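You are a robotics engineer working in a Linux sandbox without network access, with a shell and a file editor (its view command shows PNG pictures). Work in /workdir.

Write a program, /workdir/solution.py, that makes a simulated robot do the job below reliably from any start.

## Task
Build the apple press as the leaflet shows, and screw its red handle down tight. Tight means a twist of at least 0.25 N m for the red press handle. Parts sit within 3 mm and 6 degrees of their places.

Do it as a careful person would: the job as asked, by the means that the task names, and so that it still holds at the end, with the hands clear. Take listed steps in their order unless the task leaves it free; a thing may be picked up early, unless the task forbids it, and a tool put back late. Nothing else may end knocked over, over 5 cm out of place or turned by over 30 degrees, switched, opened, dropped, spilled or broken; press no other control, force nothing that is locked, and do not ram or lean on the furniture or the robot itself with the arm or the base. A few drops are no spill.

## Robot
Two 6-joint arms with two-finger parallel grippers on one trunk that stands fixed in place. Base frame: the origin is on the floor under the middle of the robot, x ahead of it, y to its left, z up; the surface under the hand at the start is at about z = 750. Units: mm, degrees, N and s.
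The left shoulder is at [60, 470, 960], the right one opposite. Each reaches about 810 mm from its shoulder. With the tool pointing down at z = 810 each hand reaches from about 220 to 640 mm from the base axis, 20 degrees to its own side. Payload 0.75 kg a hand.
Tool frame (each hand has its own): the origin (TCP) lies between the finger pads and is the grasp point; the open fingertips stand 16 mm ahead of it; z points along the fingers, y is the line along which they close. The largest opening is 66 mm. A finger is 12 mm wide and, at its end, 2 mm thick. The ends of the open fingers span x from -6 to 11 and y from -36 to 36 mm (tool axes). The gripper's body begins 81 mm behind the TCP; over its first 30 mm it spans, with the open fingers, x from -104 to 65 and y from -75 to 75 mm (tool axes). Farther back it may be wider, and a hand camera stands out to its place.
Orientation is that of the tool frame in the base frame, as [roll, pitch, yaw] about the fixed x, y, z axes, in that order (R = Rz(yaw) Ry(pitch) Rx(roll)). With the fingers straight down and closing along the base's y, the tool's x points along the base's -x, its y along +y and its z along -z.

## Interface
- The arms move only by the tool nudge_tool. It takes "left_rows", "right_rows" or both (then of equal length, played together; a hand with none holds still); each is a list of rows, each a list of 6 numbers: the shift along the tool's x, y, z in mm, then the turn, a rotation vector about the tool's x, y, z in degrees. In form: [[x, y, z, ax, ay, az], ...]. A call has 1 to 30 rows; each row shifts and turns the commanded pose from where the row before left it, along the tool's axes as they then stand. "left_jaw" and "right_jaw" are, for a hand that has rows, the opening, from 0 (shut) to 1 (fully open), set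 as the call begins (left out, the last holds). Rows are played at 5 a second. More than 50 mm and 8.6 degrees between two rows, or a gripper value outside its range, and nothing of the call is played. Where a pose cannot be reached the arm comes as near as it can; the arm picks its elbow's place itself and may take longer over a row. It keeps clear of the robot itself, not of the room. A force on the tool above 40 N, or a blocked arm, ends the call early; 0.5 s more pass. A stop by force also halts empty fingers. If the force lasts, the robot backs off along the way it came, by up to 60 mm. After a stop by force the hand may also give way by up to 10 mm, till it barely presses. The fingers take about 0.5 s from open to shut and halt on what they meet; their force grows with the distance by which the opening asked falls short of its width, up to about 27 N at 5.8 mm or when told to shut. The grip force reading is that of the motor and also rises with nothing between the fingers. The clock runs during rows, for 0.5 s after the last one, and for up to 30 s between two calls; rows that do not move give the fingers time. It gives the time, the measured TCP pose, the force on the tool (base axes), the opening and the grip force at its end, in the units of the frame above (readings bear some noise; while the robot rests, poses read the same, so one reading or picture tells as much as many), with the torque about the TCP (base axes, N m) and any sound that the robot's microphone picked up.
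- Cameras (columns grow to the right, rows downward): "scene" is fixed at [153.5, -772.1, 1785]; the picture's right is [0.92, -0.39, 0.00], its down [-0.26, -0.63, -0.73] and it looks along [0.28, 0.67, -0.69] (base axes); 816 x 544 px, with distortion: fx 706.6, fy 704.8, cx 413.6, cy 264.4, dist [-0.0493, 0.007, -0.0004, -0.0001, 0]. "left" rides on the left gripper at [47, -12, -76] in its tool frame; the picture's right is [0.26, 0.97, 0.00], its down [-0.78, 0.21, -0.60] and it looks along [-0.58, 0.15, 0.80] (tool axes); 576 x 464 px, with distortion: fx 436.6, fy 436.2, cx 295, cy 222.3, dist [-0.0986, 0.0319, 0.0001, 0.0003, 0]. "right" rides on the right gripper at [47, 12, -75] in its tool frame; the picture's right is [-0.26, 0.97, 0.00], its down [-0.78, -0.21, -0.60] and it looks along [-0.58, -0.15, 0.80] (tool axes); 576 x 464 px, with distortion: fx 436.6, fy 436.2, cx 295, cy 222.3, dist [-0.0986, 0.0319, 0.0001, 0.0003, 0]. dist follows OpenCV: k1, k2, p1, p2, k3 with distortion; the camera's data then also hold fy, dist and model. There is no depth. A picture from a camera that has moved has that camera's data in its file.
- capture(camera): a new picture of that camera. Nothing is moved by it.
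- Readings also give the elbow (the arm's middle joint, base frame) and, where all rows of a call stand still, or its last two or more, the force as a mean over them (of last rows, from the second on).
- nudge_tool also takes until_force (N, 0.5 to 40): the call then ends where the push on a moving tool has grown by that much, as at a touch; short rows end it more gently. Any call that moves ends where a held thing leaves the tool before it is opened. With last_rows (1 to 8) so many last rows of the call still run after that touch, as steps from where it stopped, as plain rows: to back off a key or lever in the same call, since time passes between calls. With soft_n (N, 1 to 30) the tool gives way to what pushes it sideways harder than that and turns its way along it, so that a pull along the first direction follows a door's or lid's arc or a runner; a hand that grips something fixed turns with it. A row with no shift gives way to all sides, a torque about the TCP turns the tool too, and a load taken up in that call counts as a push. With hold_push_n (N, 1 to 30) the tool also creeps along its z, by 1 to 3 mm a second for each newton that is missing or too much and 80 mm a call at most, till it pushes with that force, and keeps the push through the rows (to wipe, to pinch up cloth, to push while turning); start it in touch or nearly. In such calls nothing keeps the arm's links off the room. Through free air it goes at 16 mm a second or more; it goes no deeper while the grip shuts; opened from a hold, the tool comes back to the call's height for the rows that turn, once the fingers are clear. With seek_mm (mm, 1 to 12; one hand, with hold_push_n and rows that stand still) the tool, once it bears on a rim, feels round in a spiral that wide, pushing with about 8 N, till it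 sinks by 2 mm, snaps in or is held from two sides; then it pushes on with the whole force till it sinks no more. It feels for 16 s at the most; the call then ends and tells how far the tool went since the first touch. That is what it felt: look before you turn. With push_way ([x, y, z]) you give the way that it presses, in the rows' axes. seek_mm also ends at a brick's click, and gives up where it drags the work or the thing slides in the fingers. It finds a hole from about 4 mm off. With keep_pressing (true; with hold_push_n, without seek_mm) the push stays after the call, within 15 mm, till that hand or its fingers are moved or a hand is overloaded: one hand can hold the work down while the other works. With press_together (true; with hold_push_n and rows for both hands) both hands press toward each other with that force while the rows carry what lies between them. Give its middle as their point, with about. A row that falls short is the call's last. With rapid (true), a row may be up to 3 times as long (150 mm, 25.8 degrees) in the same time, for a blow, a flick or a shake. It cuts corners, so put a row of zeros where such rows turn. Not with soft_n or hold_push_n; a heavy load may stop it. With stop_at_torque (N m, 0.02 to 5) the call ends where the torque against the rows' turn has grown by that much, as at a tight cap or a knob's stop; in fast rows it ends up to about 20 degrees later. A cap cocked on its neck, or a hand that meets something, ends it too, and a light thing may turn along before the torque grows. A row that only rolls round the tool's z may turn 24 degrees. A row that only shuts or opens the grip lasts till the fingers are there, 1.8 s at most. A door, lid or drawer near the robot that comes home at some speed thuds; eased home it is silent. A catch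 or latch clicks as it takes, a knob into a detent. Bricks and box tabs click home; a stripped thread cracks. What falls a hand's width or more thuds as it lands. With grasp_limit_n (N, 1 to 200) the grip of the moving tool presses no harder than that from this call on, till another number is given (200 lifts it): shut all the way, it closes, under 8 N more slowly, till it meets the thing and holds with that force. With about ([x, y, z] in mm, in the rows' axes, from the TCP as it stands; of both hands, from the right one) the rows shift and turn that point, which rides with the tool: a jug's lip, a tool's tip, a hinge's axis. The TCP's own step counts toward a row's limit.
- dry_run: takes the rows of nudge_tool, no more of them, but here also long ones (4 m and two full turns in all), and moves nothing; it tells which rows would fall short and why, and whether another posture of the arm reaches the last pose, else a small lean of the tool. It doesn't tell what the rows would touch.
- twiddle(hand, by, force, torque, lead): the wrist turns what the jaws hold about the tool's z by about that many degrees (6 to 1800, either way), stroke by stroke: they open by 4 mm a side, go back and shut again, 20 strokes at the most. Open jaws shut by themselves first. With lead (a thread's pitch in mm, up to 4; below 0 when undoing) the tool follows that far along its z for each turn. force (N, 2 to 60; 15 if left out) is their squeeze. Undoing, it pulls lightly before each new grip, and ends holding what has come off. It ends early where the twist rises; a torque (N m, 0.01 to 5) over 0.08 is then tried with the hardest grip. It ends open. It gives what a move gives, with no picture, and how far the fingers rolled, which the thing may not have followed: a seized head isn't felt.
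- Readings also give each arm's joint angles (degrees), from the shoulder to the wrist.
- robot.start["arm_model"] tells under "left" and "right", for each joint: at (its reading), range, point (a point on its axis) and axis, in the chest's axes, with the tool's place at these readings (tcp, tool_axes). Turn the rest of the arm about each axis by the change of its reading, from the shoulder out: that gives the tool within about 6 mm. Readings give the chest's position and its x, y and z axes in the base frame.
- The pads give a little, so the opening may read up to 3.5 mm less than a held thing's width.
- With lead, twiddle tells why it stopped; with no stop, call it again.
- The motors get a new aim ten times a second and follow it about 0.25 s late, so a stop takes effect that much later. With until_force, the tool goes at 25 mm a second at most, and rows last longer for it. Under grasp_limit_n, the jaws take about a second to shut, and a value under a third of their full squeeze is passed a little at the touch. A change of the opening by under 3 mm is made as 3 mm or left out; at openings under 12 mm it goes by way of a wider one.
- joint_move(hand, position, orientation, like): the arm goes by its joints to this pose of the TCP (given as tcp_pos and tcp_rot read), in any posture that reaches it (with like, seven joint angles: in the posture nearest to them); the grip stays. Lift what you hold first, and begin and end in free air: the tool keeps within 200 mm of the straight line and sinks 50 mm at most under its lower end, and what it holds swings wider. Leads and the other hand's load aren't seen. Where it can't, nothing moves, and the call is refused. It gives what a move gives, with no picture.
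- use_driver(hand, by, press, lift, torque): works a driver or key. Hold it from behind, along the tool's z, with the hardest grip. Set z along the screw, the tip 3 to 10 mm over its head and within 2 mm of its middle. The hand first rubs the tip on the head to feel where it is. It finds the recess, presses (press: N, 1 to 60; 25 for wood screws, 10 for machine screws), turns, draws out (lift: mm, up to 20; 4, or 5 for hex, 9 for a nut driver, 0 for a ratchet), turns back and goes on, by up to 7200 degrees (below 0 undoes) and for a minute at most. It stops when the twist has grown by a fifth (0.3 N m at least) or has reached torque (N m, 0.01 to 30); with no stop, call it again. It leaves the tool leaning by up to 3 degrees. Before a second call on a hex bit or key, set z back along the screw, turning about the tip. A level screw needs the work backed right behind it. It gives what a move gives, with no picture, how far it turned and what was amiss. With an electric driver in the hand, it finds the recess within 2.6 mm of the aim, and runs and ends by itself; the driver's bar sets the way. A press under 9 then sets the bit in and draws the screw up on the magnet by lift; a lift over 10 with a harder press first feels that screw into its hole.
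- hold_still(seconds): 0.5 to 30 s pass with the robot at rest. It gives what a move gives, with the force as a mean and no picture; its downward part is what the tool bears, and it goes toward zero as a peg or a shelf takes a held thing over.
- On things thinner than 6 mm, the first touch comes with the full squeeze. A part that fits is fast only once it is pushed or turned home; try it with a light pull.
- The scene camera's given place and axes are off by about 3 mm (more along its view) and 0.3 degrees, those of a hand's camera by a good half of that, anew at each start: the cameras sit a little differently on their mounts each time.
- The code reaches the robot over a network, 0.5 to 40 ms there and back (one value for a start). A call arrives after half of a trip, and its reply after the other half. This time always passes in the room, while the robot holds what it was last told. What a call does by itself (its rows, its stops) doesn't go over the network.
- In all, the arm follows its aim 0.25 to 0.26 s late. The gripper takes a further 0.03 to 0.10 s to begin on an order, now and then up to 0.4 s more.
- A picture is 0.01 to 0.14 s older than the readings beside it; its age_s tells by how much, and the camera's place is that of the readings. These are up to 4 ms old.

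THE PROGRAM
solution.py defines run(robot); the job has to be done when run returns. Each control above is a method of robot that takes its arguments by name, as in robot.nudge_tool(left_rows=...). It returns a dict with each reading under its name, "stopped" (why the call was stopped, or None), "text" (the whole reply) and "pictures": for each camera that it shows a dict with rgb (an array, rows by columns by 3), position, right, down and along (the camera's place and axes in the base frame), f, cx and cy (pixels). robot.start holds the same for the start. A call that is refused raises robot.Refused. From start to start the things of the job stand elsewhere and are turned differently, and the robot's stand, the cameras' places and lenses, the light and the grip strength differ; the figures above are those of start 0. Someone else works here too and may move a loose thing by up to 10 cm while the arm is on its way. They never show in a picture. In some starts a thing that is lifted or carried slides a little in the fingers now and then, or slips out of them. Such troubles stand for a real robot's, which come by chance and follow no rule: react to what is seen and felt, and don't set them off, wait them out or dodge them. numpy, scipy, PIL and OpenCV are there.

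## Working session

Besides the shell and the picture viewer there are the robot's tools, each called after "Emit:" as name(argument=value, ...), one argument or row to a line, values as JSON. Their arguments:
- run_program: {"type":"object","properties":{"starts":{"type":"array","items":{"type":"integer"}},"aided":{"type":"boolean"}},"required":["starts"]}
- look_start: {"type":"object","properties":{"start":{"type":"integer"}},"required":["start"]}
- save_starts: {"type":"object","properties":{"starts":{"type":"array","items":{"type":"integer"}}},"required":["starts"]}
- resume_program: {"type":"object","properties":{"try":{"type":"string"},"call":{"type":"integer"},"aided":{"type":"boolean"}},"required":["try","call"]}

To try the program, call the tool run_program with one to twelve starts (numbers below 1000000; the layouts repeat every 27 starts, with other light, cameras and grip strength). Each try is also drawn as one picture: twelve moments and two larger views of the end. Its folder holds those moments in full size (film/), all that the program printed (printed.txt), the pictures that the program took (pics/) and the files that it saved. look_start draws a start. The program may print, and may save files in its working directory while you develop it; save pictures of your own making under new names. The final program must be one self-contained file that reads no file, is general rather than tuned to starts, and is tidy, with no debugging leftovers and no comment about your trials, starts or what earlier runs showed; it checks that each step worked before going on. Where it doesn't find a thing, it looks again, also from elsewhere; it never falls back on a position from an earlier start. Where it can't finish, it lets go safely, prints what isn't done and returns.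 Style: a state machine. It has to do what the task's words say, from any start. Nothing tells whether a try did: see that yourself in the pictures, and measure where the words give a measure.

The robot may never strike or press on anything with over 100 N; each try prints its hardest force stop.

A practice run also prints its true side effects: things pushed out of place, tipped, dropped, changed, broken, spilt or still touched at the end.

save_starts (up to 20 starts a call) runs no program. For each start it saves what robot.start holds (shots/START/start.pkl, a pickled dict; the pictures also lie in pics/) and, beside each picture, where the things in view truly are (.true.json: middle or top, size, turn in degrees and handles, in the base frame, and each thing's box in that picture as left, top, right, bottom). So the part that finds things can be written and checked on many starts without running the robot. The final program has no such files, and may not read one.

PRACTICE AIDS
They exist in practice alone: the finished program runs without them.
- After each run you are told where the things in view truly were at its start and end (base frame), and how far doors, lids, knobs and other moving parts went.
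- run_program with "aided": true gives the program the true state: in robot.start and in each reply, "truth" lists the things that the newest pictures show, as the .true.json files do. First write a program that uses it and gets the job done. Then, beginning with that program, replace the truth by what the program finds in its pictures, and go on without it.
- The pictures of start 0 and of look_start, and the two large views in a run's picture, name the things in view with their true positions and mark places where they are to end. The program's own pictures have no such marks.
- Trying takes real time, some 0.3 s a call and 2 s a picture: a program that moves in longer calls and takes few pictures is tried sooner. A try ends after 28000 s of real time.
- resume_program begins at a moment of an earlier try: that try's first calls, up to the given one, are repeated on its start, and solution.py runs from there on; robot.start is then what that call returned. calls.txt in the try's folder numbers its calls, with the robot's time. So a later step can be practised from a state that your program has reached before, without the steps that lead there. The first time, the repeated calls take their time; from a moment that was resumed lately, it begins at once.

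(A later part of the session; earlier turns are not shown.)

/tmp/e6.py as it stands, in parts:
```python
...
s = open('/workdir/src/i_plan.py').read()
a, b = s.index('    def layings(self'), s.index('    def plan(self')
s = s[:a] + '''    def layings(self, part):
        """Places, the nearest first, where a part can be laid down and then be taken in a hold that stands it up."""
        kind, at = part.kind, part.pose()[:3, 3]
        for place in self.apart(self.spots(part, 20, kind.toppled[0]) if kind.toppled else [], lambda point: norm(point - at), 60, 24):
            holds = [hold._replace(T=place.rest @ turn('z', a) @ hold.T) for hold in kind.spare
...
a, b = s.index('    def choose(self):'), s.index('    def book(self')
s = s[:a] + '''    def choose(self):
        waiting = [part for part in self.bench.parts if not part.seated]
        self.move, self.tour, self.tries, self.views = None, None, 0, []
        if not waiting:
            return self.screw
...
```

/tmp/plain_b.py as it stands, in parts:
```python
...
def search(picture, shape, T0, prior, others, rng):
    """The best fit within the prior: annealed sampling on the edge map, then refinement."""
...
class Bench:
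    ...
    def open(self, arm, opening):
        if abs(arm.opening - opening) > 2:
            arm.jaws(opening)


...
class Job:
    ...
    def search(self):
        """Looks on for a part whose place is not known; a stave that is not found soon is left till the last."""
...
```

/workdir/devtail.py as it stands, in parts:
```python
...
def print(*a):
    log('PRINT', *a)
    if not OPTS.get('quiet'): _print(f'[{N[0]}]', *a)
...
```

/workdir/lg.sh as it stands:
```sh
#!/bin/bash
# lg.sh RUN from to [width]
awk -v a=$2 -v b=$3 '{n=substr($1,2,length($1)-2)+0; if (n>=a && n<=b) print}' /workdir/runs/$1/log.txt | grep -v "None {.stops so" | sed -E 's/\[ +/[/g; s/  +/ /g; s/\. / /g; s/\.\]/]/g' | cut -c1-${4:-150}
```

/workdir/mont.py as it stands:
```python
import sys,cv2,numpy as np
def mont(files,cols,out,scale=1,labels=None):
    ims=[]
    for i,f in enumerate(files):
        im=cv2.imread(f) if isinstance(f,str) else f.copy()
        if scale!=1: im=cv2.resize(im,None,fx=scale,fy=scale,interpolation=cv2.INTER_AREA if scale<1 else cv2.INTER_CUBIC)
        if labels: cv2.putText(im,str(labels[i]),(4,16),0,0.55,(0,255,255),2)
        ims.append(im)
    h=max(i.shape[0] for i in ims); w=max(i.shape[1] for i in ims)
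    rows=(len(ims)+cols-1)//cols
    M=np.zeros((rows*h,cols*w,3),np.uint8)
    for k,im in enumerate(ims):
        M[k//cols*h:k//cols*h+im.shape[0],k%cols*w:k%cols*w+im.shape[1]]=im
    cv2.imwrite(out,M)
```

```bash
cd /workdir && awk '/== choose seated 0/{p=1} /== choose seated 1 /{p=0} p' runs/033_start137/log.txt | grep -v 'see . \(stand\|rack\).*OK' | cut -c1-170 | head -90
```

```text
[43] == choose seated 0 t 82.4
[43] == inspect seated 0 t 82.4
[44]   swing l [  8.  33.  75. -37.  69. -57.] miss [ 0.1 -0.1  0.3 -0.1 -0.1  0.1] w66.1
[46]   found l pan n396 s0.91 [627.4 455.  762.2] yaw 162.5 tilt 0.0
[46] == found seated 0 t 85.5
[46] == plan seated 0 t 85.5
[46]   move left pan at [627. 455. 762.] w4 lean 32 merit 6.8 final True rest 0 to [536. 181. 792.] [ -4.  36. 100.  49.  31.  93.] [-45.  39.  81.  33.  72.  62.]
[46] == approach seated 0 t 85.5
[47]   swing l [ -7.  21. 101.  37.  42. 107.] miss [-0.2  0.1 -0.2  0.2 -0.  -0.2] w66.1
[48]   swing l [ -7.  29. 104.  46.  34.  95.] miss [-0.2 -0.1  0.1  0.2  0.2 -0.5] w66.1
[50]   see l pan n141 s0.10 u1 d179 BAD off [-0.6  0.3  0.6 -0.1 -0.1 -0. ] sd [0.9 1.  0.8 0.3 0.3 0.3]
[50] PRINT approach: the pan is not where it was
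[50] == recover seated 0 t 93.8
[50] == inspect seated 0 t 93.8
[51]   swing l [-10.  19. 105.  61.  33.  89.] miss [ 0.   0.   0.  -0.3 -0.2  0.3] w66.1
[53]   found l pan n239 s0.81 [556.2 388.7 762.6] yaw -109.6 tilt 0.2
[53] == found seated 0 t 96.2
[53] == plan seated 0 t 96.2
[53]   move left pan at [556. 389. 763.] w4 lean 32 merit 6.7 final True rest 0 to [536. 181. 792.] [-24.  38.  95.  34.  63.  50.] [-35.  27. 102.  43.  37.  98.]
[53] == approach seated 0 t 96.2
[54]   swing l [-27.  34.  93.  31.  69.  52.] miss [-0.   0.1  0.  -0.2 -0.   0.5] w66.1
[56]   see l pan n144 s0.65 u7 d177 OK off [ 0.7 -0.1  1.   0.5  0.3 -0.5] sd [0.8 0.9 0.8 0.3 0.3 1.5]
[56]   see l floor nothing
[56] == grasp seated 0 t 102.5
[57]   jaws l 40.0 -> 40.0
[58]   glide l miss [ 0.6 -0.3  0.5] [-0.3 -0.2 -0.2]  F [ 1 -1  1] w40.0
[59]   glide l miss [0.9 0.8 0.5] [ 0.1 -0.1  0.3]  F [ 2 -1  1] w40.0
[60]   jaws l 0.0 -> 3.2
[61]   glide l miss [0.6 0.9 0.4] [ 0.2  0.1 -0.5]  F [ 0 -1 -5] w3.2
[61] == carry seated 0 t 109.8
[61]   follow l pan n11 from [478. 390. 822.] to [509. 254. 977.] zmax 977 xmin 478
[62] == post seated 0 t 115.3
[63]   swing r [ 42.  43.  68.  70.  29. -80.] miss [ 0.   0.  -0.   0.2  0.1 -0.4] w66.1
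[64]   swing r [48. 39. 71. 79. 34.  8.] miss [ 0.1 -0.1  0.4  0.5 -0.3 -0.5] w66.1
[64] == align seated 0 t 119.8
[66]   see r pan n273 s0.74 u4 d232 OK off [-2.8 -0.3 -0.9 -1.4 -0.4  0.6] sd [6.4 4.6 9.6 6.8 5.1 5. ]
[67]   glide l miss [-0.7 -0.9 -1.8] [-0.2  0.2  0.2]  F [ 4 -3 -2] w3.2
[67] == lower seated 0 t 122.2
[68]   glide l miss [-0.2  0.2 -0.7] [-0.2  0.1  0.1]  F [-1  0 -1] w3.2
[69]   glide l miss [ 0.9  1.1 -0.4] [ 0.2 -0.2  0.1]  F [ 0  0 -2] w3.2
[70]   glide l miss [0.4 0.  1. ] [ 0.3 -0.1  0. ]  F [ 1 -1 -1] w3.2
[71]   glide l miss [-0.6 -0.5  0.5] [ 0.1  0.3 -0.4]  F [-1 -1 -1] w3.2
[72]   glide l miss [ 0.5 -0.1  0.7] [-0.  -0.2 -0.1]  F [ 1  0 -1] w3.2
[74]   see r pan n311 s0.78 u1 d290 OK off [-0.1  0.1 -0.1 -0.1  0.   0.4] sd [0.7 0.6 0.7 0.3 0.3 0.5]
[74]   height 42.9
[74] == lower seated 0 t 130.9
[75]   glide l miss [-0.2 -0.5 -0.2] [-0. -0.  0.]  F [ 1  0 -1] w3.2
[76]   glide l miss [-2.7 -0.4 -2.7] [-1.   0.6  1. ] push3 F [ 2 -1  0] w3.2
[78]   see r pan n259 s0.73 u15 d303 OK off [-0.6  0.3  1.   0.6  0.3 -0.4] sd [0.5 0.5 0.6 0.3 0.3 0.3]
[78]   height 23.9
[78] == release seated 0 t 134.7
[79]   glide l miss [-0.5 -0.3 -0.4] [-0.4  0.2  0.5]  F [ 3 -1 -3] w3.2
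[80]   jaws l 13.0 -> 13.3
[81]   glide l miss [0.3 0.3 0.9] [-0.7 -0.2  0.7]  F [ 3 -2 -3] w13.3
[81] == check seated 0 t 139.3
[83]   see r pan n293 s0.78 u2 d320 OK off [ 0.8  0.8  1.5 -0.  -0.1  1.3] sd [0.9 0.9 3.  1.2 1.2 2. ]
[83]   placed [ 0.6  0.6  1.2 -0.  -0.1  1.3]
```

```bash
cd /workdir && ./lg.sh 033_start133 728 800 165 | grep -v 'see . \(stand\|rack\|pan\|floor\).*OK'; echo; ./lg.sh 033_start134 140 175 165 | grep -v 'see . \(stand\|rack\|pan\|floor\).*OK'
```

```text
[728] see r piston n74 s0.78 u2 d315 OK off [0.4 0.9 0.9 0.5 -0.5 0.1] sd [0.9 0.9 3 1.2 1.2 2 ]
[728] placed [0.4 0.7 0.8 0.5 -0.4 0 ]
[728] == choose seated 16 t 1055.8
[728] == inspect seated 16 t 1055.8
[729] swing l [-40 2 87 2 68 -10] miss [-0.2 0.1 -0.1 0.2 0.2 -0.1] w30.0
[730] swing l [-51 11 111 12 63 81] miss [0.1 -0 0 -0.6 0 0.5] w30.0
[731] swing l [-51 19 115 14 51 77] miss [-0 0 -0.3 0.1 0.5 -0.3] w30.0
[732] jaws l 66.0 -> 65.9
[734] see l handle nothing
[734] found l washer n81 s0.96 [299.3 192 762.1] yaw 4.9 tilt 0.0
[734] == found seated 16 t 1063.0
[734] == plan seated 16 t 1063.0
[734] move left washer at [299 192 762] w32 lean 0 merit 6.5 final True rest 0 to [481 129 907] [-49 24 117 -0 40 -114] [-39 41 51 0 88 -99]
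[734] == approach seated 16 t 1063.0
[735] swing l [-53 12 110 12 63 78] miss [0 -0.3 0.6 -0 -0.6 0.1] w65.9
[736] swing l [-49 17 116 -0 47 -114] miss [-0.1 -0 0.2 0.2 -0.3 -0.5] w65.9
[738] see l washer n81 s0.94 u4 d148 OK off [-0.3 -1.1 -0.4 -0.2 -0 2.3] sd [0.5 0.6 0.6 0.3 0.3 7.5]
[738] see l handle n93 s0.97 u1 d259 OK off [-0.7 -1.2 0.1 0.1 0 -1 ] sd [1.5 2.4 0.5 0.3 0.3 1 ]
[738] == grasp seated 16 t 1070.7
[739] jaws l 52.0 -> 51.8
[740] glide l miss [0.3 0.3 -0.2] [0.1 -0.1 -0.2] F [1 -1 2] w51.8
[741] glide l miss [-0.3 -0.1 -0.7] [0.1 0.1 -0.1] F [2 0 2] w51.8
[742] jaws l 0.0 -> 30.7
[743] glide l miss [-0.7 0.8 -0.3] [-0 0.4 -0 ] F [0 0 -4] w30.7
[743] == carry seated 16 t 1078.3
[743] follow l washer n10 from [299 194 815] to [482 131 971] zmax 971 xmin 320
[744] == post seated 16 t 1082.1
[745] swing r [48 30 70 41 52 18] miss [-0.1 0.1 -0.3 -0.6 0.2 0.3] w65.9
[745] == align seated 16 t 1085.1
[747] see r washer n70 s0.79 u16 d234 OK off [3.8 4.1 -1.4 0.2 -0.5 0.2] sd [1.1 1.6 1.7 2.6 2.1 1.1]
[747] shifted washer [2.8 3.6 -1 0.2 -0.5 0.1]
[748] glide l miss [-0 0.1 0.6] [-0.1 -0.2 -0.2] F [-4 3 -2] w30.7
[748] == lower seated 16 t 1087.4
[749] glide l miss [-1.4 -0.7 -4.4] [0.1 0.6 -0 ] F [2 -1 2] w30.7
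[750] glide l miss [-0 -1.1 0.8] [-0.2 -0.1 0 ] F [1 -1 -2] w30.7
[751] glide l miss [1.5 -0.2 2.8] [-0.4 -0.4 0 ] F [3 -3 -2] w30.7
[752] glide l miss [-1.3 1.1 -2.8] [0.6 0.5 -0 ] F [0 1 0] w30.7
[753] glide l miss [-1.4 -0.4 -2.5] [0.2 0.5 -0 ] F [3 -2 -2] w30.7
[754] glide l miss [0.7 -1.4 8.4] [-0.8 -1.2 -0.1] push3 F [2 -2 3] w30.7
[755] glide l miss [1.3 -1.6 8.2] [-0.5 -0.9 -0.1] push3 F [-6 5 8] w30.7
[756] glide l miss [1.4 -0.2 5.4] [-0.3 -0.6 0.1] F [1 -1 -2] w30.7
[757] glide l miss [1.7 2.2 3.6] [-0.1 -0.1 0.4] F [2 -1 1] w30.7
[759] see r washer n72 s0.77 u3 d247 OK off [0.7 0.7 -1 0.4 -0.4 0 ] sd [0.8 0.8 0.7 0.5 0.5 1.1]
[759] PRINT lower: the washer is held up 19 mm over its place
[759] == recover seated 16 t 1101.2
[759] == persist seated 16 t 1101.2
[760] jaws l 0.0 -> 30.7
[760] == lower seated 16 t 1102.5
[761] glide l miss [1.1 -0 1.2] [-0.1 -0.3 -0.1] F [-2 3 -2] w30.7
[763] see r washer n72 s0.81 u3 d244 OK off [1.7 1.2 -1.1 0.5 -0.7 -0.1] sd [1.2 1.6 1.7 2.6 2.1 1.5]
[764] glide l miss [1.4 0 2.4] [0 -0.4 -0.3] F [-6 5 -2] w30.7
[765] glide l miss [0.8 -0.2 -1.8] [0 -0.1 0.2] F [2 -2 2] w30.7
[766] glide l miss [0.2 0.1 6.8] [-0.6 -0.9 0.1] push3 F [2 0 1] w30.7
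[767] glide l miss [0 0.1 6.6] [-0.4 -0.5 0 ] push3 F [-6 5 7] w30.7
[768] glide l miss [0.1 0.4 5 ] [-0.5 -0.5 0.2] F [6 -5 4] w30.7
[769] glide l miss [-0.2 0.1 4.8] [-0.2 -0.3 -0.1] F [4 -3 0] w30.7
[771] see r washer n71 s0.81 u1 d243 OK off [0 0 0.2 0.3 -0.4 -0 ] sd [0.8 0.8 0.7 0.5 0.5 1.5]
[771] PRINT lower: the washer is held up 20 mm over its place
[771] == recover seated 16 t 1115.3
[771] == persist seated 16 t 1115.3
[772] jaws l 0.0 -> 30.7
[772] == lower seated 16 t 1116.6
[773] glide l miss [-0.4 -0.6 -0.5] [-0.1 0 -0.1] F [-2 2 -2] w30.7
[775] see r washer n72 s0.82 u0 d238 OK off [0.6 0.6 -0.2 0.3 -0.3 -0 ] sd [1.2 1.7 1.7 2.6 2.1 1.8]
[776] glide l miss [-1.1 -0.5 0.2] [0.1 0.1 -0 ] F [-6 4 -2] w30.7
[777] glide l miss [-0.5 -0.2 0.5] [0 0 -0] F [-4 3 -2] w30.7
[778] glide l miss [0.5 -1.1 0.3] [-0.5 -0.1 0.5] push3 F [-1 0 9] w30.3
[778] height 13.2
[778] == release seated 16 t 1122.7
[779] glide l miss [-0 0 0.2] [-0 -0 -0] F [2 -2 0] w30.3
[780] jaws l 36.2 -> 36.3
[781] glide l miss [-0.1 -0.2 0.3] [-0.3 0.1 0.2] F [-5 5 -2] w36.3
[781] == check seated 16 t 1127.1
[783] see r washer n91 s0.35 u18 d259 BAD off [-1.7 1.6 -7.6 0 2.2 -0 ] sd [0.9 0.9 3 1.2 1.2 2 ]
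[784] swing l [0 -64 156 0 38 0] miss [0.8 0.4 -0.3 -1.4 -0.2 1.9] w36.3
[785] swing r [40 45 81 -44 -46 -103] miss [0.1 -0 0.2 0.1 -0.2 0.3] w65.9
[787] see r washer n70 s0.37 u10 d205 BAD off [-2.6 -0.3 -8.6 -3.3 2.2 -0 ] sd [1.1 1.1 5 3 3 3 ]
[788] swing r [30 -55 145 -44 -46 -103] miss [0.3 0 0.1 0.1 -0.1 -0.6] w65.9
[789] swing l [-17 12 121 74 -58 169] miss [0.1 0 -0.2 -0 -0.2 -0.3] w36.3
[790] jaws l 66.0 -> 65.9
[792] see l washer n93 s0.35 u10 d205 BAD off [1.6 2.1 -1.1 -1 -5.2 0.2] sd [1 1.1 5 3 3 3 ]
[792] PRINT check: the washer is not in its place
[792] == recover seated 16 t 1143.8
[792] == inspect seated 16 t 1143.8
[793] swing l [-29 11 114 84 -28 142] miss [0.1 0.1 -0.1 -0 -0 0.2] w65.9
[795] see l washer n107 s0.45 u13 d147 BAD off [-1.9 0.1 15.8 -1 -0.7 -0.5] sd [1 1 5 3 3 3]
[795] found l washer n69 s0.75 [473.9 102.1 848.5] yaw -116.3 tilt 89.4
[795] == inspect seated 16 t 1146.8
[796] swing l [-31 20 81 -29 56 -123] miss [-0.4 0.1 -0 -0.1 0.3 0.2] w65.9
[797] swing l [-34 28 78 -30 49 -123] miss [0 -0.1 0 -0.2 0.1 -0 ] w65.9
[799] see l rack n111 s0.58 u6 d399 BAD off [-0.1 1.2 -1.3 -0 0 0 ] sd [0.8 0.8 0.9 0.3 0.2 0.2]
[799] see l washer n61 s0.78 u9 d195 OK off [1.2 -1.5 -0.1 -0.2 0.1 -0.2] sd [0.8 0.5 0.5 0.3 0.4 0.5]
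[799] == found seated 16 t 1154.0
[799] == plan seated 16 t 1154.0
[799] PRINT plan: no way to take the washer to its place
[799] == recover seated 16 t 1154.0
[799] == inspect seated 16 t 1154.0
[800] swing l [-31 28 81 -40 49 -112] miss [0.2 -0.1 0.2 0.2 -0.6 0.2] w65.9

[140] glide l miss [-0.8 2.4 -2 ] [0.6 0.1 0.3] F [1 0 -3] w19.0
[140] == carry seated 2 t 208.4
[140] follow l stave n10 from [417 -23 894] to [579 102 999] zmax 999 xmin 435
[141] == post seated 2 t 211.7
[142] swing r [31 44 76 -64 -54 -145] miss [-0.2 -0.2 -0 -0.1 0 -0.6] w66.1
[142] == align seated 2 t 215.1
[144] see r stave n96 s0.92 u3 d237 OK off [-0.1 3.6 -2.2 2.2 -0.3 -1.6] sd [4.6 2.9 2 1.6 2.6 3.4]
[145] glide l miss [0.6 -0.3 0.2] [-0.1 -0.1 0 ] F [-6 4 -1] w19.0
[145] == lower seated 2 t 217.4
[146] glide l miss [-0.5 -1.2 -2.3] [-0.1 0.2 -0.3] F [1 0 2] w19.0
[147] glide l miss [0.1 -0.2 -1.1] [0 0.1 -0 ] F [1 -2 -2] w19.0
[148] glide l miss [-1.2 0.3 -1.5] [0 0.1 -0.2] F [7 -6 1] w19.0
[149] glide l miss [0.1 0.1 0.8] [-0.2 -0.5 -0.2] F [1 -1 1] w19.0
[150] glide l miss [-0.6 -0.3 0.1] [-0.1 -0.1 -0.2] F [-1 0 2] w19.0
[152] see r stave n99 s0.87 u2 d283 OK off [1 -2.2 1.5 -1.4 -0.8 -0.7] sd [1.2 2.5 1.8 1.6 1.2 3.3]
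[152] height 25.2
[152] == lower seated 2 t 224.8
[153] glide l miss [-0.4 1.2 -0.9] [0.2 0.3 -0 ] F [-1 1 0] w19.0
[154] glide l miss [-0.7 1.1 -3.8] [0.3 0.5 0.1] F [-4 3 0] w19.0
[155] glide l miss [0.7 -1 1.9] [0.4 0 -0.1] F [1 -1 -2] w19.0
[156] glide l miss [0.6 -1.6 3 ] [-0.2 -0.4 -0 ] push3 F [0 1 7] w19.0
[156] height 13.0
[156] == release seated 2 t 229.6
[157] glide l miss [2.3 -0.8 4 ] [-0.2 -0.4 0.1] F [-3 2 -1] w19.0
[158] jaws l 24.5 -> 23.9
[159] glide l miss [1.5 -3.3 6.4] [-0.7 -0.8 -0.3] F [5 -3 0] w23.9
[159] == check seated 2 t 233.7
[161] see r stave n102 s0.21 u2 d307 BAD off [-0.7 1.1 -2.9 1.5 1.3 -0 ] sd [1.3 2.3 3.6 1.9 1.6 3.8]
[162] swing l [-30 -55 145 4 45 -7] miss [0.2 0.5 -0.2 -0.1 0.1 0.5] w23.9
[163] swing r [31 38 72 -71 -50 -135] miss [-0 -0.4 -0.3 -0.4 0.1 0.7] w66.1
[164] swing r [67 36 83 -74 19 153] miss [0 0.2 -0.1 0.9 0.4 -1.3] w66.1
[166] see r stave n100 s0.35 u8 d326 BAD off [-0.5 -0.6 2 2.9 7.5 5.1] sd [2.8 2.1 5.1 3.2 3.3 4.5]
[167] swing r [30 -55 145 -74 19 154] miss [-0 0.3 0.2 0 -0 -0.3] w66.1
[168] swing l [-58 37 76 40 72 -42] miss [-0.1 -0.3 0.3 -0.1 0 0.3] w23.9
[169] jaws l 66.0 -> 66.1
[171] see l stave n95 s0.46 u13 d270 BAD off [-2.8 0.1 -2.3 -0.2 10.9 2.5] sd [2.4 1.8 5.1 3.1 3.3 4.5]
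[171] PRINT check: the stave is not in its place
[171] == recover seated 2 t 252.4
[171] == inspect seated 2 t 252.4
[173] see l hoop nothing
[173] found l hoop n164 s0.89 [655.8 2.7 769.3] yaw -0.7 tilt 23.5
[173] see l washer nothing
[173] see l stave n97 s0.40 u7 d271 BAD off [-0.8 -0.5 -1.2 6.7 2.3 5.1] sd [2.4 1.8 5.1 3.1 3.3 4.5]
[173] == search seated 2 t 254.2
[174] swing l [-50 30 74 7 42 -119] miss [-0.1 -0.2 -0 0 0.1 -0.2] w66.1
```

```bash
cd /workdir && cat src/h_find.py; cat show.py
```

```text
# ---------------------------------------------------------------- finding things

ROOM = np.array([220.0, 820, -480, 800])
SCAN_TURNS = {'mat': [0], 'stand': range(0, 90, 10), 'full rack': range(0, 180, 6), 'floor': (0, 10, 20),
              'handle': range(0, 180, 15)}
COCKED = (2.0, 2.0, 11.0, 8.0, 8.0, 4.0)
LIKE_TURNS = {'pan': range(0, 360, 4), 'floor': (0, 30, 60), 'handle': range(0, 180, 6)}


class Finder:
    """Finds things whose place is not known, and how they lie."""

    def __init__(self, bench):
        self.bench, self.dismissed = bench, []

    def area(self, near=None, reach=130.0):
        """The part of the table in which to look: all of it till the mat is known, then round the mat and near."""
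        area = ROOM
        if self.bench.mat.T is not None:
            corners = apply(self.bench.mat.pose(), self.bench.mat.kind.shape.corners)[:, :2]
            area = np.c_[corners.min(axis=0) - (40, 120), corners.max(axis=0) + 120].ravel()
        if near is None:
            return area
        return np.clip(np.repeat(near[:2], 2) + reach * np.array([-1, 1, -1, 1]), area[[0, 0, 2, 2]] - [0, -9] * 2,
                       area[[1, 1, 3, 3]] - [9, 0] * 2)

    def focus(self, camera):
        """The point of the table that a hand's camera faces; None for the scene camera."""
        eye = camera.pose()
        return eye[:3, 3] + eye[:3, 2] * (eye[2, 3] - TABLE) / max(0.3, -eye[2, 2]) if camera.parent else None

    def flat(self, W):
        """Whether a thing at this pose stands upright at the level of the mat."""
        return tilt_of(W) < 3 and abs(W[2, 3] - self.bench.top.T[2, 3]) < 7

    def rests(self, thing, name):
        """The ways in which a thing may stand, as poses over the room's origin."""
        rests = [self.bench.top.pose() @ turn('z', yaw) for yaw in SCAN_TURNS.get(name, [0])]
        if thing.T is not None and not self.flat(thing.pose()):
            rests.append(shift(*-thing.pose()[:2, 3]) @ thing.pose())
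        return rests

    def spot(self, picture, camera, thing, area, least=0.95):
        """Scans an area of a picture for a thing that stands on the mat, and takes in its pose if it is there."""
        bench, view = self.bench, inv(camera.pose())
        name = 'full rack' if thing is bench.rack else thing.name
        kind = KINDS[name]
        others = bench.covers(view, [thing])
        paint = picture.paint(kind.colour, [body for body in others if body[0].radius < 400])
        found = []
        for merit, W in scan(picture, view, kind, self.rests(thing, name), area, paint, others, bench.rng)[:3]:
            if merit > 0.62 and not any(best > merit + 0.3 for best, _, _ in found):
                fit, flat = self.settle(picture, view, kind, W, others)
                fit = self.orient(picture, kind, fit, LIKE_TURNS.get(name, ()), others)
                if fit.count >= 16:
                    found.append((fit.score + 0.5 * picture.share(paint, apply(fit.T, kind.core)), fit, flat))
        merit, fit, flat = max(found, key=lambda place: place[0], default=(0, None, None))
        if merit < least:
            return False
        T = inv(bench.top.pose()) @ camera.pose() @ fit.T
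        if flat and self.flat(camera.pose() @ fit.T):
            thing.put(bench.top, shift(*T[:2, 3]) @ turn('z', yaw_of(T)), (20, 20, 0.25, 0.2, 0.2, 8))
        else:
            thing.put(bench.top, T, (20, 20, 5, 5, 5, 8))
        if name == 'full rack':
            self.fill_rack()
        bench.adopt(picture, camera, thing, fit)
        return True

    def clues(self, picture, view, part):
        """A map of a part's colour, undecided where things of a like colour are known to be."""
        bench, grey = self.bench, part.kind.colour == GREY
        unlike = [thing for thing in bench.things() if thing is part or not thing.kind.resembles(part.kind)]
        paint = picture.paint(part.kind.colour, bench.covers(view, unlike, None if grey else []), 0.45)
        if grey:
            mat = apply(view @ bench.mat.pose(), bench.mat.kind.shape.points)
            paint *= picture.fill(np.full_like(paint, 0.45), mat, 1.0)
        return paint

    def retrieve(self, picture, camera, part, area, berths):
        """Looks for a part that may lie anyhow in an area, or sit in one of the places berths."""
        bench, kind, view = self.bench, part.kind, inv(camera.pose())
        others = bench.covers(view, [part])
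        bodies = [(thing.kind.shape, thing.pose()) for thing in bench.things([part])]
        ground = Ground(bodies, area, bench.mat.pose()[2, 3] - MAT)
        guesses = [(berth.pose(), np.array(COCKED) / 2, np.eye(3), 0.08, []) for berth in berths]
        for W in rummage(picture, view, kind, ground, self.clues(picture, view, part), bench.rng)[:8]:
            guesses.append((W, np.r_[3, 3, 3, np.maximum(3 / kind.gyration / RAD, (0, 0, 10))], np.eye(3), 0.0, bodies))
            V = ground.level(kind, W)
            if V is not None:
                guesses.append((V, np.array([5, 5, 0.4, 0.3, 0.3, 8]), V[:3, :3].T, 0.06, bodies))
        paint, found = picture.paint(kind.colour), []
        for W, spread, axes, bonus, solid in guesses:
            frame = pose(kind.shape.middle, axes)
            root = adjoint(frame) * spread
            fit = search(picture, kind.shape, view @ W, root @ root.T, others, bench.rng)
            fit = self.orient(picture, kind, fit, LIKE_TURNS.get(part.name, ()), others)
            core = self.telling(view, part, fit.T)
            sunk = -bench.gaps(apply(camera.pose() @ fit.T, kind.skin)[None], np.zeros(len(kind.skin)), solid)[0]
            if any(norm(apply(camera.pose() @ fit.T, kind.shape.middle) - place) < 20 for place in self.dismissed):
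                continue
            in_view = fit.count >= 35 and len(core) > 0.28 * len(kind.core)
            if in_view and sunk < 4 and (part.name == 'stave' or fit.variety() > 0.1):
                found.append((fit.merit + 0.5 * picture.share(paint, core) + bonus, fit, 1.5 * spread, frame))
        merit, fit, spread, frame = max(found, key=lambda place: place[0], default=(0, None, None, None))
        if merit < 1.12:
            return False
        part.put(bench.mat, inv(view @ bench.mat.pose()) @ fit.T, spread, frame)
        bench.adopt(picture, camera, part, fit)
        return True

    def telling(self, view, part, T):
        """The points of a part, at the pose T in a camera, whose colour tells whether it is there.

        They are not hidden and, for a stave, not seen before another stave.
        """
        core = apply(T, part.kind.core)
        lines = [(cover, core, -1.5) for cover in self.bench.covers(view, [part])]
        if part.name == 'stave':
            lines += [((stave.kind.shape, view @ stave.pose(), 0), 2 * core, 0.0) for stave in self.bench.staves
                      if stave is not part and stave.T is not None]
        hidden = [shape.hides(inv(W)[:3, 3], apply(inv(W), ends), grow) for (shape, W, _), ends, grow in lines]
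        return core[~np.any(hidden, axis=0)]

    def confirm(self, picture, camera, part):
        """Whether a part is seen where it is believed to be; of the turns that look much alike, the best is taken."""
        bench = self.bench
        if part.name in LIKE_TURNS:
            fit = bench.fit(picture, camera, part)
            best = self.orient(picture, part.kind, fit, LIKE_TURNS[part.name], bench.covers(inv(camera.pose()), [part]))
            turned = yaw_of(inv(fit.T) @ best.T)
            if abs(turned) > 12 and best.score > fit.score:
                part.relabel(turn('z', turned))
                part.loosen((0, 0, 0, 0, 0, 6))
        fit = bench.measure(picture, camera, part, 0.7)
        if fit.good and part.name == 'stave':
            core = self.telling(inv(camera.pose()), part, fit.T)
            return len(core) < 4 or picture.share(picture.paint(WOOD), core) > 0.5
        return fit.good

    def tell_faces(self, picture, camera, hoop):
        """Sets right which way up the hoop is: its top is plain, its underside an open channel with edges in it."""
        view = inv(camera.pose())
        eye = inv(view @ hoop.pose())[:3, 3]
        face = np.vstack([circle(r, HOOP * (eye[2] > 0), 36) for r in np.arange(48, 57.1, 0.5)])
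        spokes = apply(view @ hoop.pose(), face)
        pixels = picture.project(spokes)
        seen = picture.inside(pixels)
        for shape, T, _ in self.bench.covers(view, [hoop]):
            seen &= ~shape.hides(inv(T)[:3, 3], apply(inv(T), spokes), 2.0)
        u, v = np.where(seen, pixels.T + 0.5, 0).astype(int)
        edged = (picture.gaps[:, v, u].min(axis=0) == 0).reshape(-1, 36).any(axis=0)[seen.reshape(-1, 36).all(axis=0)]
        if len(edged) > 11 and abs(eye[2]) > 0.45 * norm(eye) and (edged.mean() > 0.5) == (eye[2] > 0):
            hoop.relabel(HOOP_OVER)

    def dismiss(self, part):
        """Takes what was seen for something else, until the search has come to its end."""
        self.dismissed.append(apply(part.pose(), part.kind.shape.middle))
        part.lose()

    def review(self, picture, camera, near, but):
        """Checks the loose parts round a place; True if one of them is found to have been moved."""
        moved = False
        for part in self.bench.parts:
            if part is not but and part.parent in (self.bench.top, self.bench.mat):
                was = part.pose()[:3, 3]
                close = norm((was - near)[:2]) < 170 + part.kind.shape.radius
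                if close and not self.bench.measure(picture, camera, part).good:
                    self.spot(picture, camera, part, self.area(was), 1.15)
                    moved = moved or norm(part.pose()[:3, 3] - was) > 6
        return moved

    def tour(self, near=None):
        """Pictures of the table, each with its camera: of a likely place, then of all, then of piece by piece."""
        bench = self.bench
        area = self.area()
        spots = [np.array([x, y, TABLE]) for x in np.arange(area[0] + 80, area[1] - 60, 150)
                 for y in np.arange(area[2] + 130, area[3] - 60, 160)]
        if near is not None:
            near = np.r_[near[:2], TABLE]
            spots = [near] + sorted(spots + [near], key=lambda spot: norm(spot - near))
        for k, spot in enumerate(spots):
            if k == (near is not None):
                for rank in range(2):
                    for arm in bench.arms:
                        bench.park(arm, rank)
                    yield bench.shoot(bench.scene), bench.scene
            camera = bench.overlook(spot)
            if camera:
                yield bench.look(camera), camera

    def fill_rack(self):
        for stave, hole in zip(self.bench.staves, HOLES):
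            stave.put(self.bench.rack, hole, IN_SLOT)

    def leanings(self, kind, W):
        """The ways in which a part near W may hang over the mat's edge."""
        mat = self.bench.mat
        if mat.T is None or not kind.holds:
            return
        T, size = inv(mat.pose()) @ W, mat.kind.shape.corners.max(axis=0)
        for axis in (0, 1):
            out = np.eye(3)[axis] * np.sign(T[axis, 3])
            if T[:3, 3] @ out > size[axis] - 22:
                resting = turn('z', yaw_of(T)) if tilt_of(T) < 50 else pose(R=T[:3, :3])
                for tilt in (0, 7, 14, 22, 32, 44):
                    L = small(np.r_[0, 0, 0, tilt * np.cross(UP, out)]) @ resting
                    yield mat.pose() @ shift(*T[:2, 3], -MAT - apply(L, kind.shape.corners)[:, 2].min()) @ L

    def settle(self, picture, view, kind, W, others):
        """The best fit of a thing found near W, and whether it stands flat on the mat."""
        def attempt(V, spread):
            return search(picture, kind.shape, view @ V, np.diag(np.square(spread)), others, self.bench.rng)

        best, flat, mat = attempt(W, (3, 3, 1.5, 0.6, 0.6, 6) if self.flat(W) else (3, 3, 3, 4, 4, 4)), True, self.bench.mat
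        eye, seen = inv(view)[:3, 3], apply(W, kind.shape.middle)
        for V in self.leanings(kind, W):
            middle = apply(V, kind.shape.middle)
            V = pose(eye + (seen - eye) * (middle[2] - eye[2]) / (seen[2] - eye[2]) - middle) @ V
            if tilt_of(V) < 50 and unit(eye - middle) @ V[:3, 2] < 0.2:
                continue
            fit = attempt(V, (4, 4, 2, 4, 4, 8))
            sunk = -mat.kind.shape.distance(apply(inv(view @ mat.pose()) @ fit.T, kind.shape.corners)).min()
            if fit.count >= 16 and fit.merit - 0.03 * max(0, sunk - 1.5) > best.merit + 0.05 * flat:
                best, flat = fit, False
        return best, flat

    @staticmethod
    def orient(picture, kind, fit, turns, others):
        """Of the turns that leave a part looking much the same, the one that fits best."""
        def support(degrees):
            contour = Contour(picture, kind.shape, fit.T @ turn('z', degrees), others)
            return (contour.offsets(2.0)[1] - 0.5).sum() if len(contour) else -np.inf

        if not turns or fit.count < 16:
            return fit
        T = fit.T @ turn('z', max(turns, key=support))
        return Fit(picture, kind.shape, T, np.diag(np.square([2, 2, 1, 0.5, 0.5, 4])), others, T)
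"""show.py RUN n1 n2 ... [cols=3 scale=1 gain=1 raw=1]: montage of the pictures of these calls (a:b = range) with overlays"""
import sys,glob,pickle,cv2,numpy as np,os
from mont import mont
run=sorted(glob.glob('/workdir/runs/'+sys.argv[1]+'*'),key=len)[0]; o=dict(a.split('=') for a in sys.argv[2:] if '=' in a); ims=[];labs=[]
fs=sorted(glob.glob(run+'/pics/*.png'),key=lambda f:int(os.path.basename(f).split('_')[0])); caps=[int(l.split()[0]) for l in open(run+'/calls.txt') if 'capture' in l]
ref=[int(l[1:l.index(']')]) for l in open(run+'/log.txt') if 'REFUSED' in l] if os.path.basename(run)[:3]=='015' else []
for r in ref: caps=[c+(c>=r) for c in caps]
pics=dict(zip(caps[::-1],fs[::-1]))
ns=[]
for a in sys.argv[2:]:
    if '=' in a: continue
    if ':' in a: ns+=[n for n in sorted(pics) if int(a.split(':')[0])<=n<=int(a.split(':')[1])]
    else: ns.append(int(a))
S=float(o.get('scale',1)); sh=int(o.get('shift',0))
for n in ns:
    im=cv2.imread(pics[n]); im=np.clip(im*float(o.get('gain',1.3)),0,255).astype(np.uint8); im=cv2.resize(im,None,fx=S,fy=S,interpolation=cv2.INTER_CUBIC if S>1 else cv2.INTER_AREA)
    for f in glob.glob(f'{run}/ov_{n+sh:04d}_*.pkl') if 'raw' not in o else []:
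        for c in pickle.load(open(f,'rb')):
            for u,v,w in c: cv2.circle(im,(int(((u+.5)*S-.5)*8),int(((v+.5)*S-.5)*8)),7,(0,255,255) if w>.4 else (255,0,255),-1,cv2.LINE_AA,3)
    if 'crop' in o:
        x0,y0,x1,y1=[int(int(v)*S) for v in o['crop'].split(',')]; im=im[y0:y1,x0:x1]
    ims.append(im); labs.append(n)
mont(ims,min(len(ims),int(o.get('cols',3))),'/workdir/v/a.png',1,labs)
```

```bash
cd /workdir && python3 show.py 033_start133 747 759 775 783 cols=4 scale=2.4 crop=200,130,390,320 && cp v/a.png v/b.png && python3 show.py 033_start134 144 152 161 cols=3 && python3 -c "
from mont import mont
mont(['v/b.png','v/a.png'],1,'v/a.png')"
```

```text
(no output)
```

View /workdir/v/a.png

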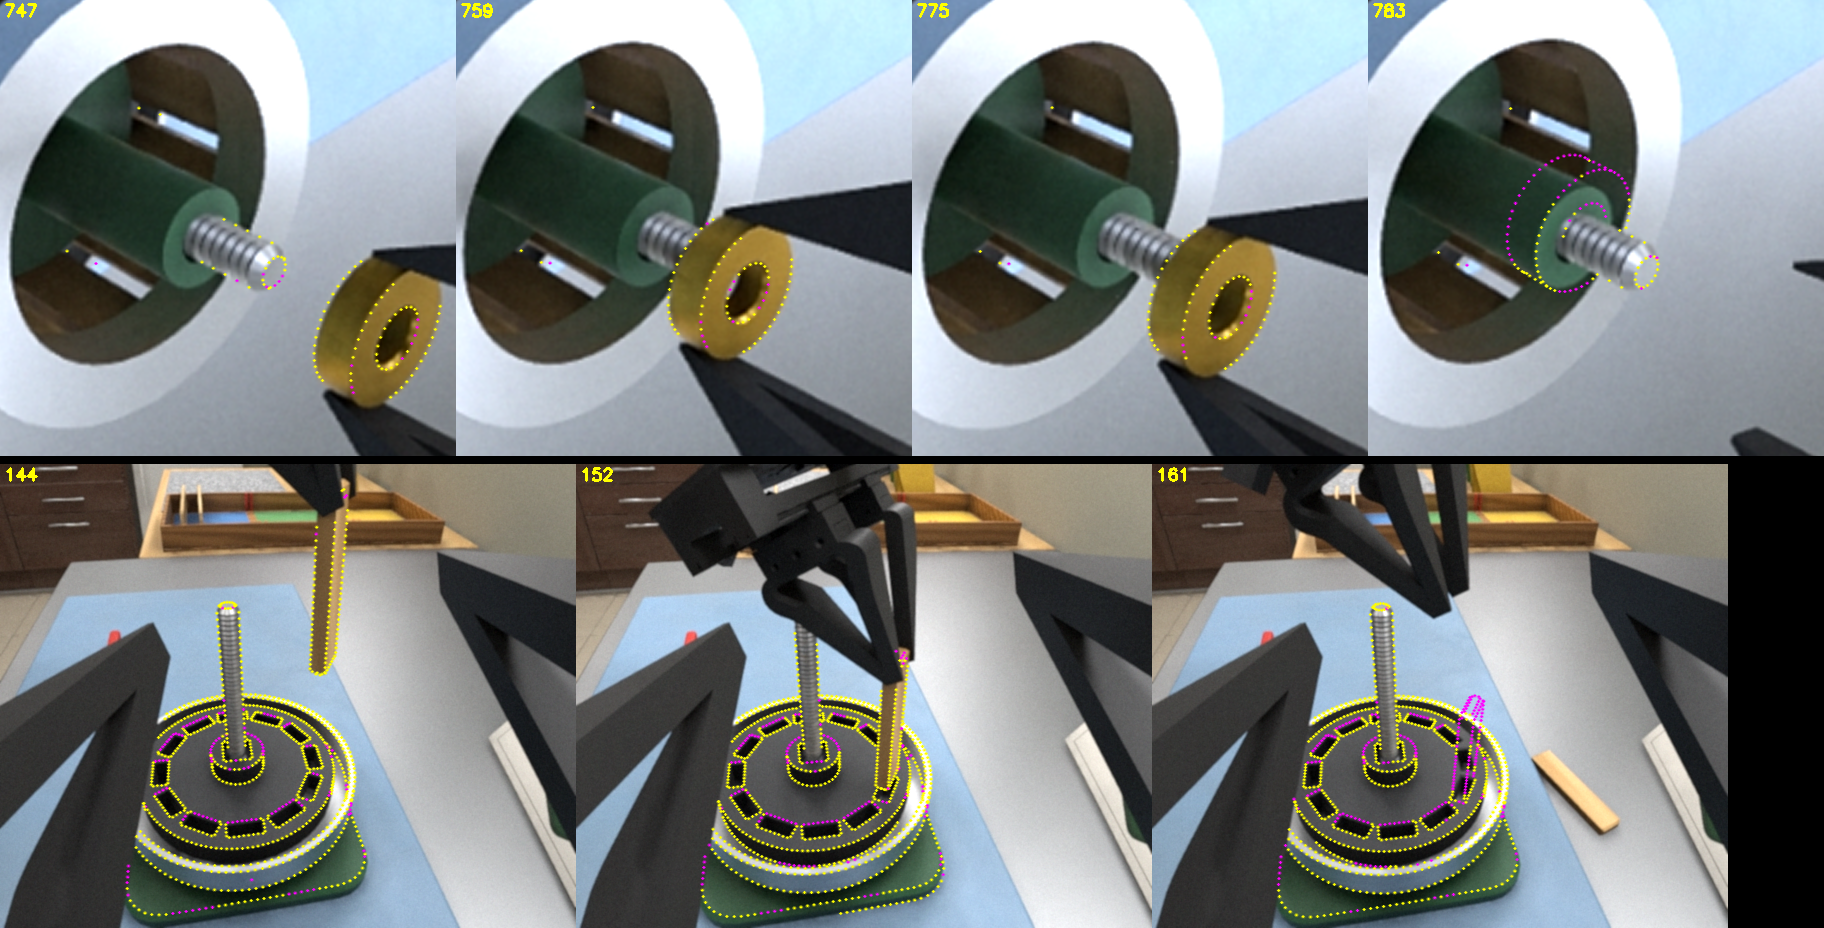

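```bash
cd /workdir && cat > t48.py <<'EOF'
import glob,re,numpy as np
rows=[]
for f in sorted(glob.glob('runs/02[6-9]_*/log.txt')+glob.glob('runs/03*/log.txt')):
    cur=None; L=open(f).read().splitlines()
    for i,l in enumerate(L):
        m=re.search(r'move (\w+) (\w+) at .* w([\d.]+) lean (\d+) merit ([-\d.]+) final (\w+)',l)
        if m: cur=dict(run=f[5:17],name=m[2],w=float(m[3]),lean=m[4],merit=m[5],final=m[6],stalls=0,first=None)
        if not cur: continue
        if 'held up' in l: cur['stalls']+=1
        m=re.search(r'(see|found) (\w) (\w+) n(\d+) s([\d.]+) u(\d+) d(\d+) OK off \[(.*?)\]',l)
        if m and m[3]==cur['name'] and cur.get('al') and cur['first'] is None: cur['first']=np.array(m[8].split(),float)[:3]; cur['n']=m[4]
        if '== align' in l: cur['al']=1
        if 'push' in l and 'glide' in l and not cur.get('rel'): cur['F']=re.search(r'F \[(.*?)\]',l)[1].split()[2]
        m=re.search(r'height ([-\d.]+)$',l)
        if m: cur['h']=float(m[1])
        if '== release' in l: cur['rel']=1; g=next(x for x in L[i:] if 'glide' in x); cur['relax']=np.array(re.search(r'miss \[(.*?)\]',g)[1].split(),float); cur['call']=l.split(']')[0][1:]
        if 'placed' in l and cur.get('rel'): cur['placed']=np.array(re.search(r'placed \[(.*?)\]',l)[1].split(),float); rows.append(cur); cur=None
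        elif 'not in its place' in l and cur.get('rel'): cur['placed']=None; rows.append(cur); cur=None
fin=[r for r in rows if r['final']=='True']
from collections import Counter
print(Counter((r['name'],r['w']) for r in fin))
print('failed',[(r['run'],r['call'],r['name'],r['w'],r.get('h'),r.get('F')) for r in fin if r['placed'] is None])
for key in [('stave',8),('stave',20),('washer',32),('handle',28.8),('piston',25.7),('floor',34.8)]:
    R=[r for r in fin if (r['name'],r['w'])==key]
    h=np.array([r.get('h',np.nan) for r in R]); z=np.array([r['relax'][2] for r in R]); d=np.array([np.linalg.norm(r['first']) for r in R if r['first'] is not None])
    print(key,len(R),'h',np.nanpercentile(h,[0,10,50,90,100]).round(1),'relax z',np.percentile(z,[0,10,50,90,100]).round(1),'first off',np.percentile(d,[50,90,100]).round(1),'stalls',sum(r['stalls']>0 for r in R))
for r in fin:
    if r['w']==20 and r['name']=='stave' or r['name']=='handle' and r['run']>'033': print(r['run'][8:],r['call'],r['name'][0],'lean',r['lean'],'h',r.get('h'),'F',r.get('F'),'rz',r['relax'][2],'st',r['stalls'],'' if r['placed'] is not None else 'FAILED',end=' | ')
EOF
python3 t48.py
```

```text
Counter({('stave', 8.0): 366, ('stave', 20.0): 54, ('pan', 4.0): 41, ('floor', 34.8): 37, ('washer', 32.0): 35, ('piston', 25.7): 34, ('handle', 28.8): 33, ('hoop', 19.0): 28, ('hoop', 20.0): 7})
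failed [('028_start102', '105', 'pan', 4.0, 3.9, '7'), ('028_start95/', '98', 'pan', 4.0, 1.5, '9'), ('028_start95/', '156', 'pan', 4.0, 40.6, '7'), ('028_start95/', '213', 'pan', 4.0, -2.4, '11'), ('030_start114', '712', 'washer', 32.0, 12.0, '8'), ('033_start133', '778', 'washer', 32.0, 13.2, '9'), ('033_start134', '156', 'stave', 20.0, 13.0, '7')]
('stave', 8) 366 h [-3.4 -1.2  0.   0.7  3.9] relax z [-5.2  0.1  0.2  0.8  4.2] first off [2.2 4.6 9.8] stalls 4
('stave', 20) 54 h [ 1.3  2.6  5.  12.7 13.2] relax z [-6.1 -1.  -0.2  1.   5.3] first off [2.4 4.1 5.8] stalls 1
('washer', 32) 35 h [ 2.5  5.6  8.6 11.7 13.2] relax z [-3.1 -0.9  0.2  1.8  4.2] first off [2.4 5.1 6.4] stalls 1
('handle', 28.8) 33 h [-0.6 -0.5 -0.2  0.8  1.7] relax z [-0.6 -0.1  0.1  0.8  4.4] first off [1.4 3.  5. ] stalls 0
('piston', 25.7) 34 h [0.1 0.4 0.8 1.3 1.4] relax z [0.  0.  0.2 0.6 2. ] first off [1.4 2.4 3. ] stalls 0
('floor', 34.8) 37 h [-1.1 -0.2  0.6  1.   1.5] relax z [-0.2  0.   0.1  0.4  0.9] first off [1.4 3.6 7. ] stalls 3
t100 147 s lean 22 h 6.3 F 2 rz 1.9 st 0  | t101 136 s lean 32 h 2.0 F 1 rz 0.1 st 0  | t101 170 s lean 32 h 13.2 F 9 rz 0.1 st 0  | t102 233 s lean 42 h 3.7 F 2 rz 0.5 st 0  | t102 264 s lean 52 h 3.0 F 2 rz 0.9 st 0  | t102 307 s lean 52 h 4.2 F 2 rz 5.3 st 0  | t102 800 s lean 22 h 5.3 F 2 rz -0.0 st 0  | t91/ 145 s lean 22 h 6.1 F 2 rz -0.3 st 0  | t92/ 173 s lean 42 h 5.0 F 2 rz -0.8 st 0  | t92/ 208 s lean 52 h 5.1 F 1 rz -0.4 st 0  | t93/ 137 s lean 12 h 4.9 F 1 rz -0.3 st 0  | t94/ 140 s lean 22 h 6.2 F 2 rz -0.2 st 0  | t96/ 176 s lean 42 h 1.3 F 1 rz -0.4 st 0  | t96/ 206 s lean 52 h 2.2 F 2 rz -0.4 st 0  | t96/ 270 s lean 42 h 11.4 F 3 rz -6.1 st 2  | t96/ 779 s lean 22 h 12.6 F 3 rz -4.5 st 0  | t97/ 151 s lean 42 h 4.9 F 2 rz -0.5 st 0  | t97/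 187 s lean 52 h 4.2 F 2 rz -0.2 st 0  | t98/ 182 s lean 42 h 5.0 F 1 rz -1.3 st 0  | t98/ 219 s lean 52 h 3.9 F 1 rz -0.4 st 0  | t99/ 146 s lean 22 h 5.4 F 2 rz -0.2 st 0  | t103 150 s lean 42 h 5.1 F 0 rz -0.1 st 0  | t103 185 s lean 52 h 2.4 F 1 rz -0.5 st 0  | t104 171 s lean 22 h 3.1 F 0 rz 0.2 st 0  | t105 145 s lean 22 h 4.3 F 0 rz 0.0 st 0  | t106 146 s lean 22 h 12.7 F 9 rz 0.2 st 0  | t107 302 s lean 32 h 4.3 F 1 rz 2.2 st 0  | t107 336 s lean 32 h 4.9 F 1 rz -0.7 st 0  | t108 167 s lean 22 h 4.9 F 2 rz 0.0 st 0  | t110 145 s lean 22 h 6.2 F 1 rz -3.0 st 0  | t111 148 s lean 32 h 1.8 F 0 rz -0.1 st 0  | t111 186 s lean 32 h 5.3 F 1 rz -0.5 st 0  | t112 139 s lean 32 h 13.0 F 6 rz 0.1 st 0  | t113 148 s lean 22 h 4.8 F 1 rz -0.2 st 0  | t114 149 s lean 22 h 5.8 F 2 rz 1.0 st 0  | t127 159 s lean 22 h 3.9 F 1 rz -0.2 st 0  | t127 879 h lean 12 h -0.2 F 9 rz 0.1 st 0  | t128 134 s lean 32 h 11.7 F 7 rz 0.1 st 0  | t128 165 s lean 32 h 3.0 F 0 rz -0.4 st 0  | t128 793 h lean 12 h -0.2 F 2 rz 0.0 st 0  | t129 162 s lean 42 h 3.2 F 2 rz 0.6 st 0  | t129 199 s lean 52 h 1.3 F 2 rz -0.1 st 0  | t129 243 s lean 42 h 11.9 F 5 rz -0.3 st 0  | t129 729 s lean 22 h 3.3 F 2 rz -0.2 st 0  | t129 943 h lean 22 h 0.6 F 3 rz -0.4 st 0  | t130 151 s lean 42 h 13.1 F 10 rz 0.3 st 0  | t130 187 s lean 52 h 3.9 F 2 rz 0.6 st 0  | t130 887 h lean 22 h -0.5 F 2 rz -0.2 st 0  | t131 171 s lean 22 h 5.2 F 2 rz -2.4 st 0  | t131 801 h lean 12 h -0.2 F 11 rz 0.1 st 0  | t132 152 s lean 32 h 6.5 F 1 rz -1.1 st 0  | t132 743 h lean 0 h 0.7 F 0 rz 4.4 st 0  | t133 143 s lean 22 h 4.3 F 1 rz -0.2 st 0  | t134 156 s lean 32 h 13.0 F 7 rz 4.0 st 0 FAILED | t134 203 s lean 42 h 5.9 F 2 rz -0.3 st 0  | t134 241 s lean 32 h 5.7 F 2 rz -0.3 st 0  | t135 162 s lean 22 h 12.7 F 8 rz 0.0 st 0  | t135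 768 h lean 12 h -0.2 F 11 rz 0.0 st 0  | t136 724 h lean 0 h -0.5 F 14 rz 0.3 st 0  | t137 141 s lean 22 h 6.0 F 1 rz -0.2 st 0  | t137 747 h lean 12 h -0.6 F 10 rz 0.1 st 0  | t138 143 s lean 32 h 4.9 F 1 rz -0.4 st 0  | t138 183 s lean 32 h 5.4 F 2 rz 2.2 st 0  | t138 863 h lean 12 h -0.1 F -4 rz 0.8 st 0  | 
```

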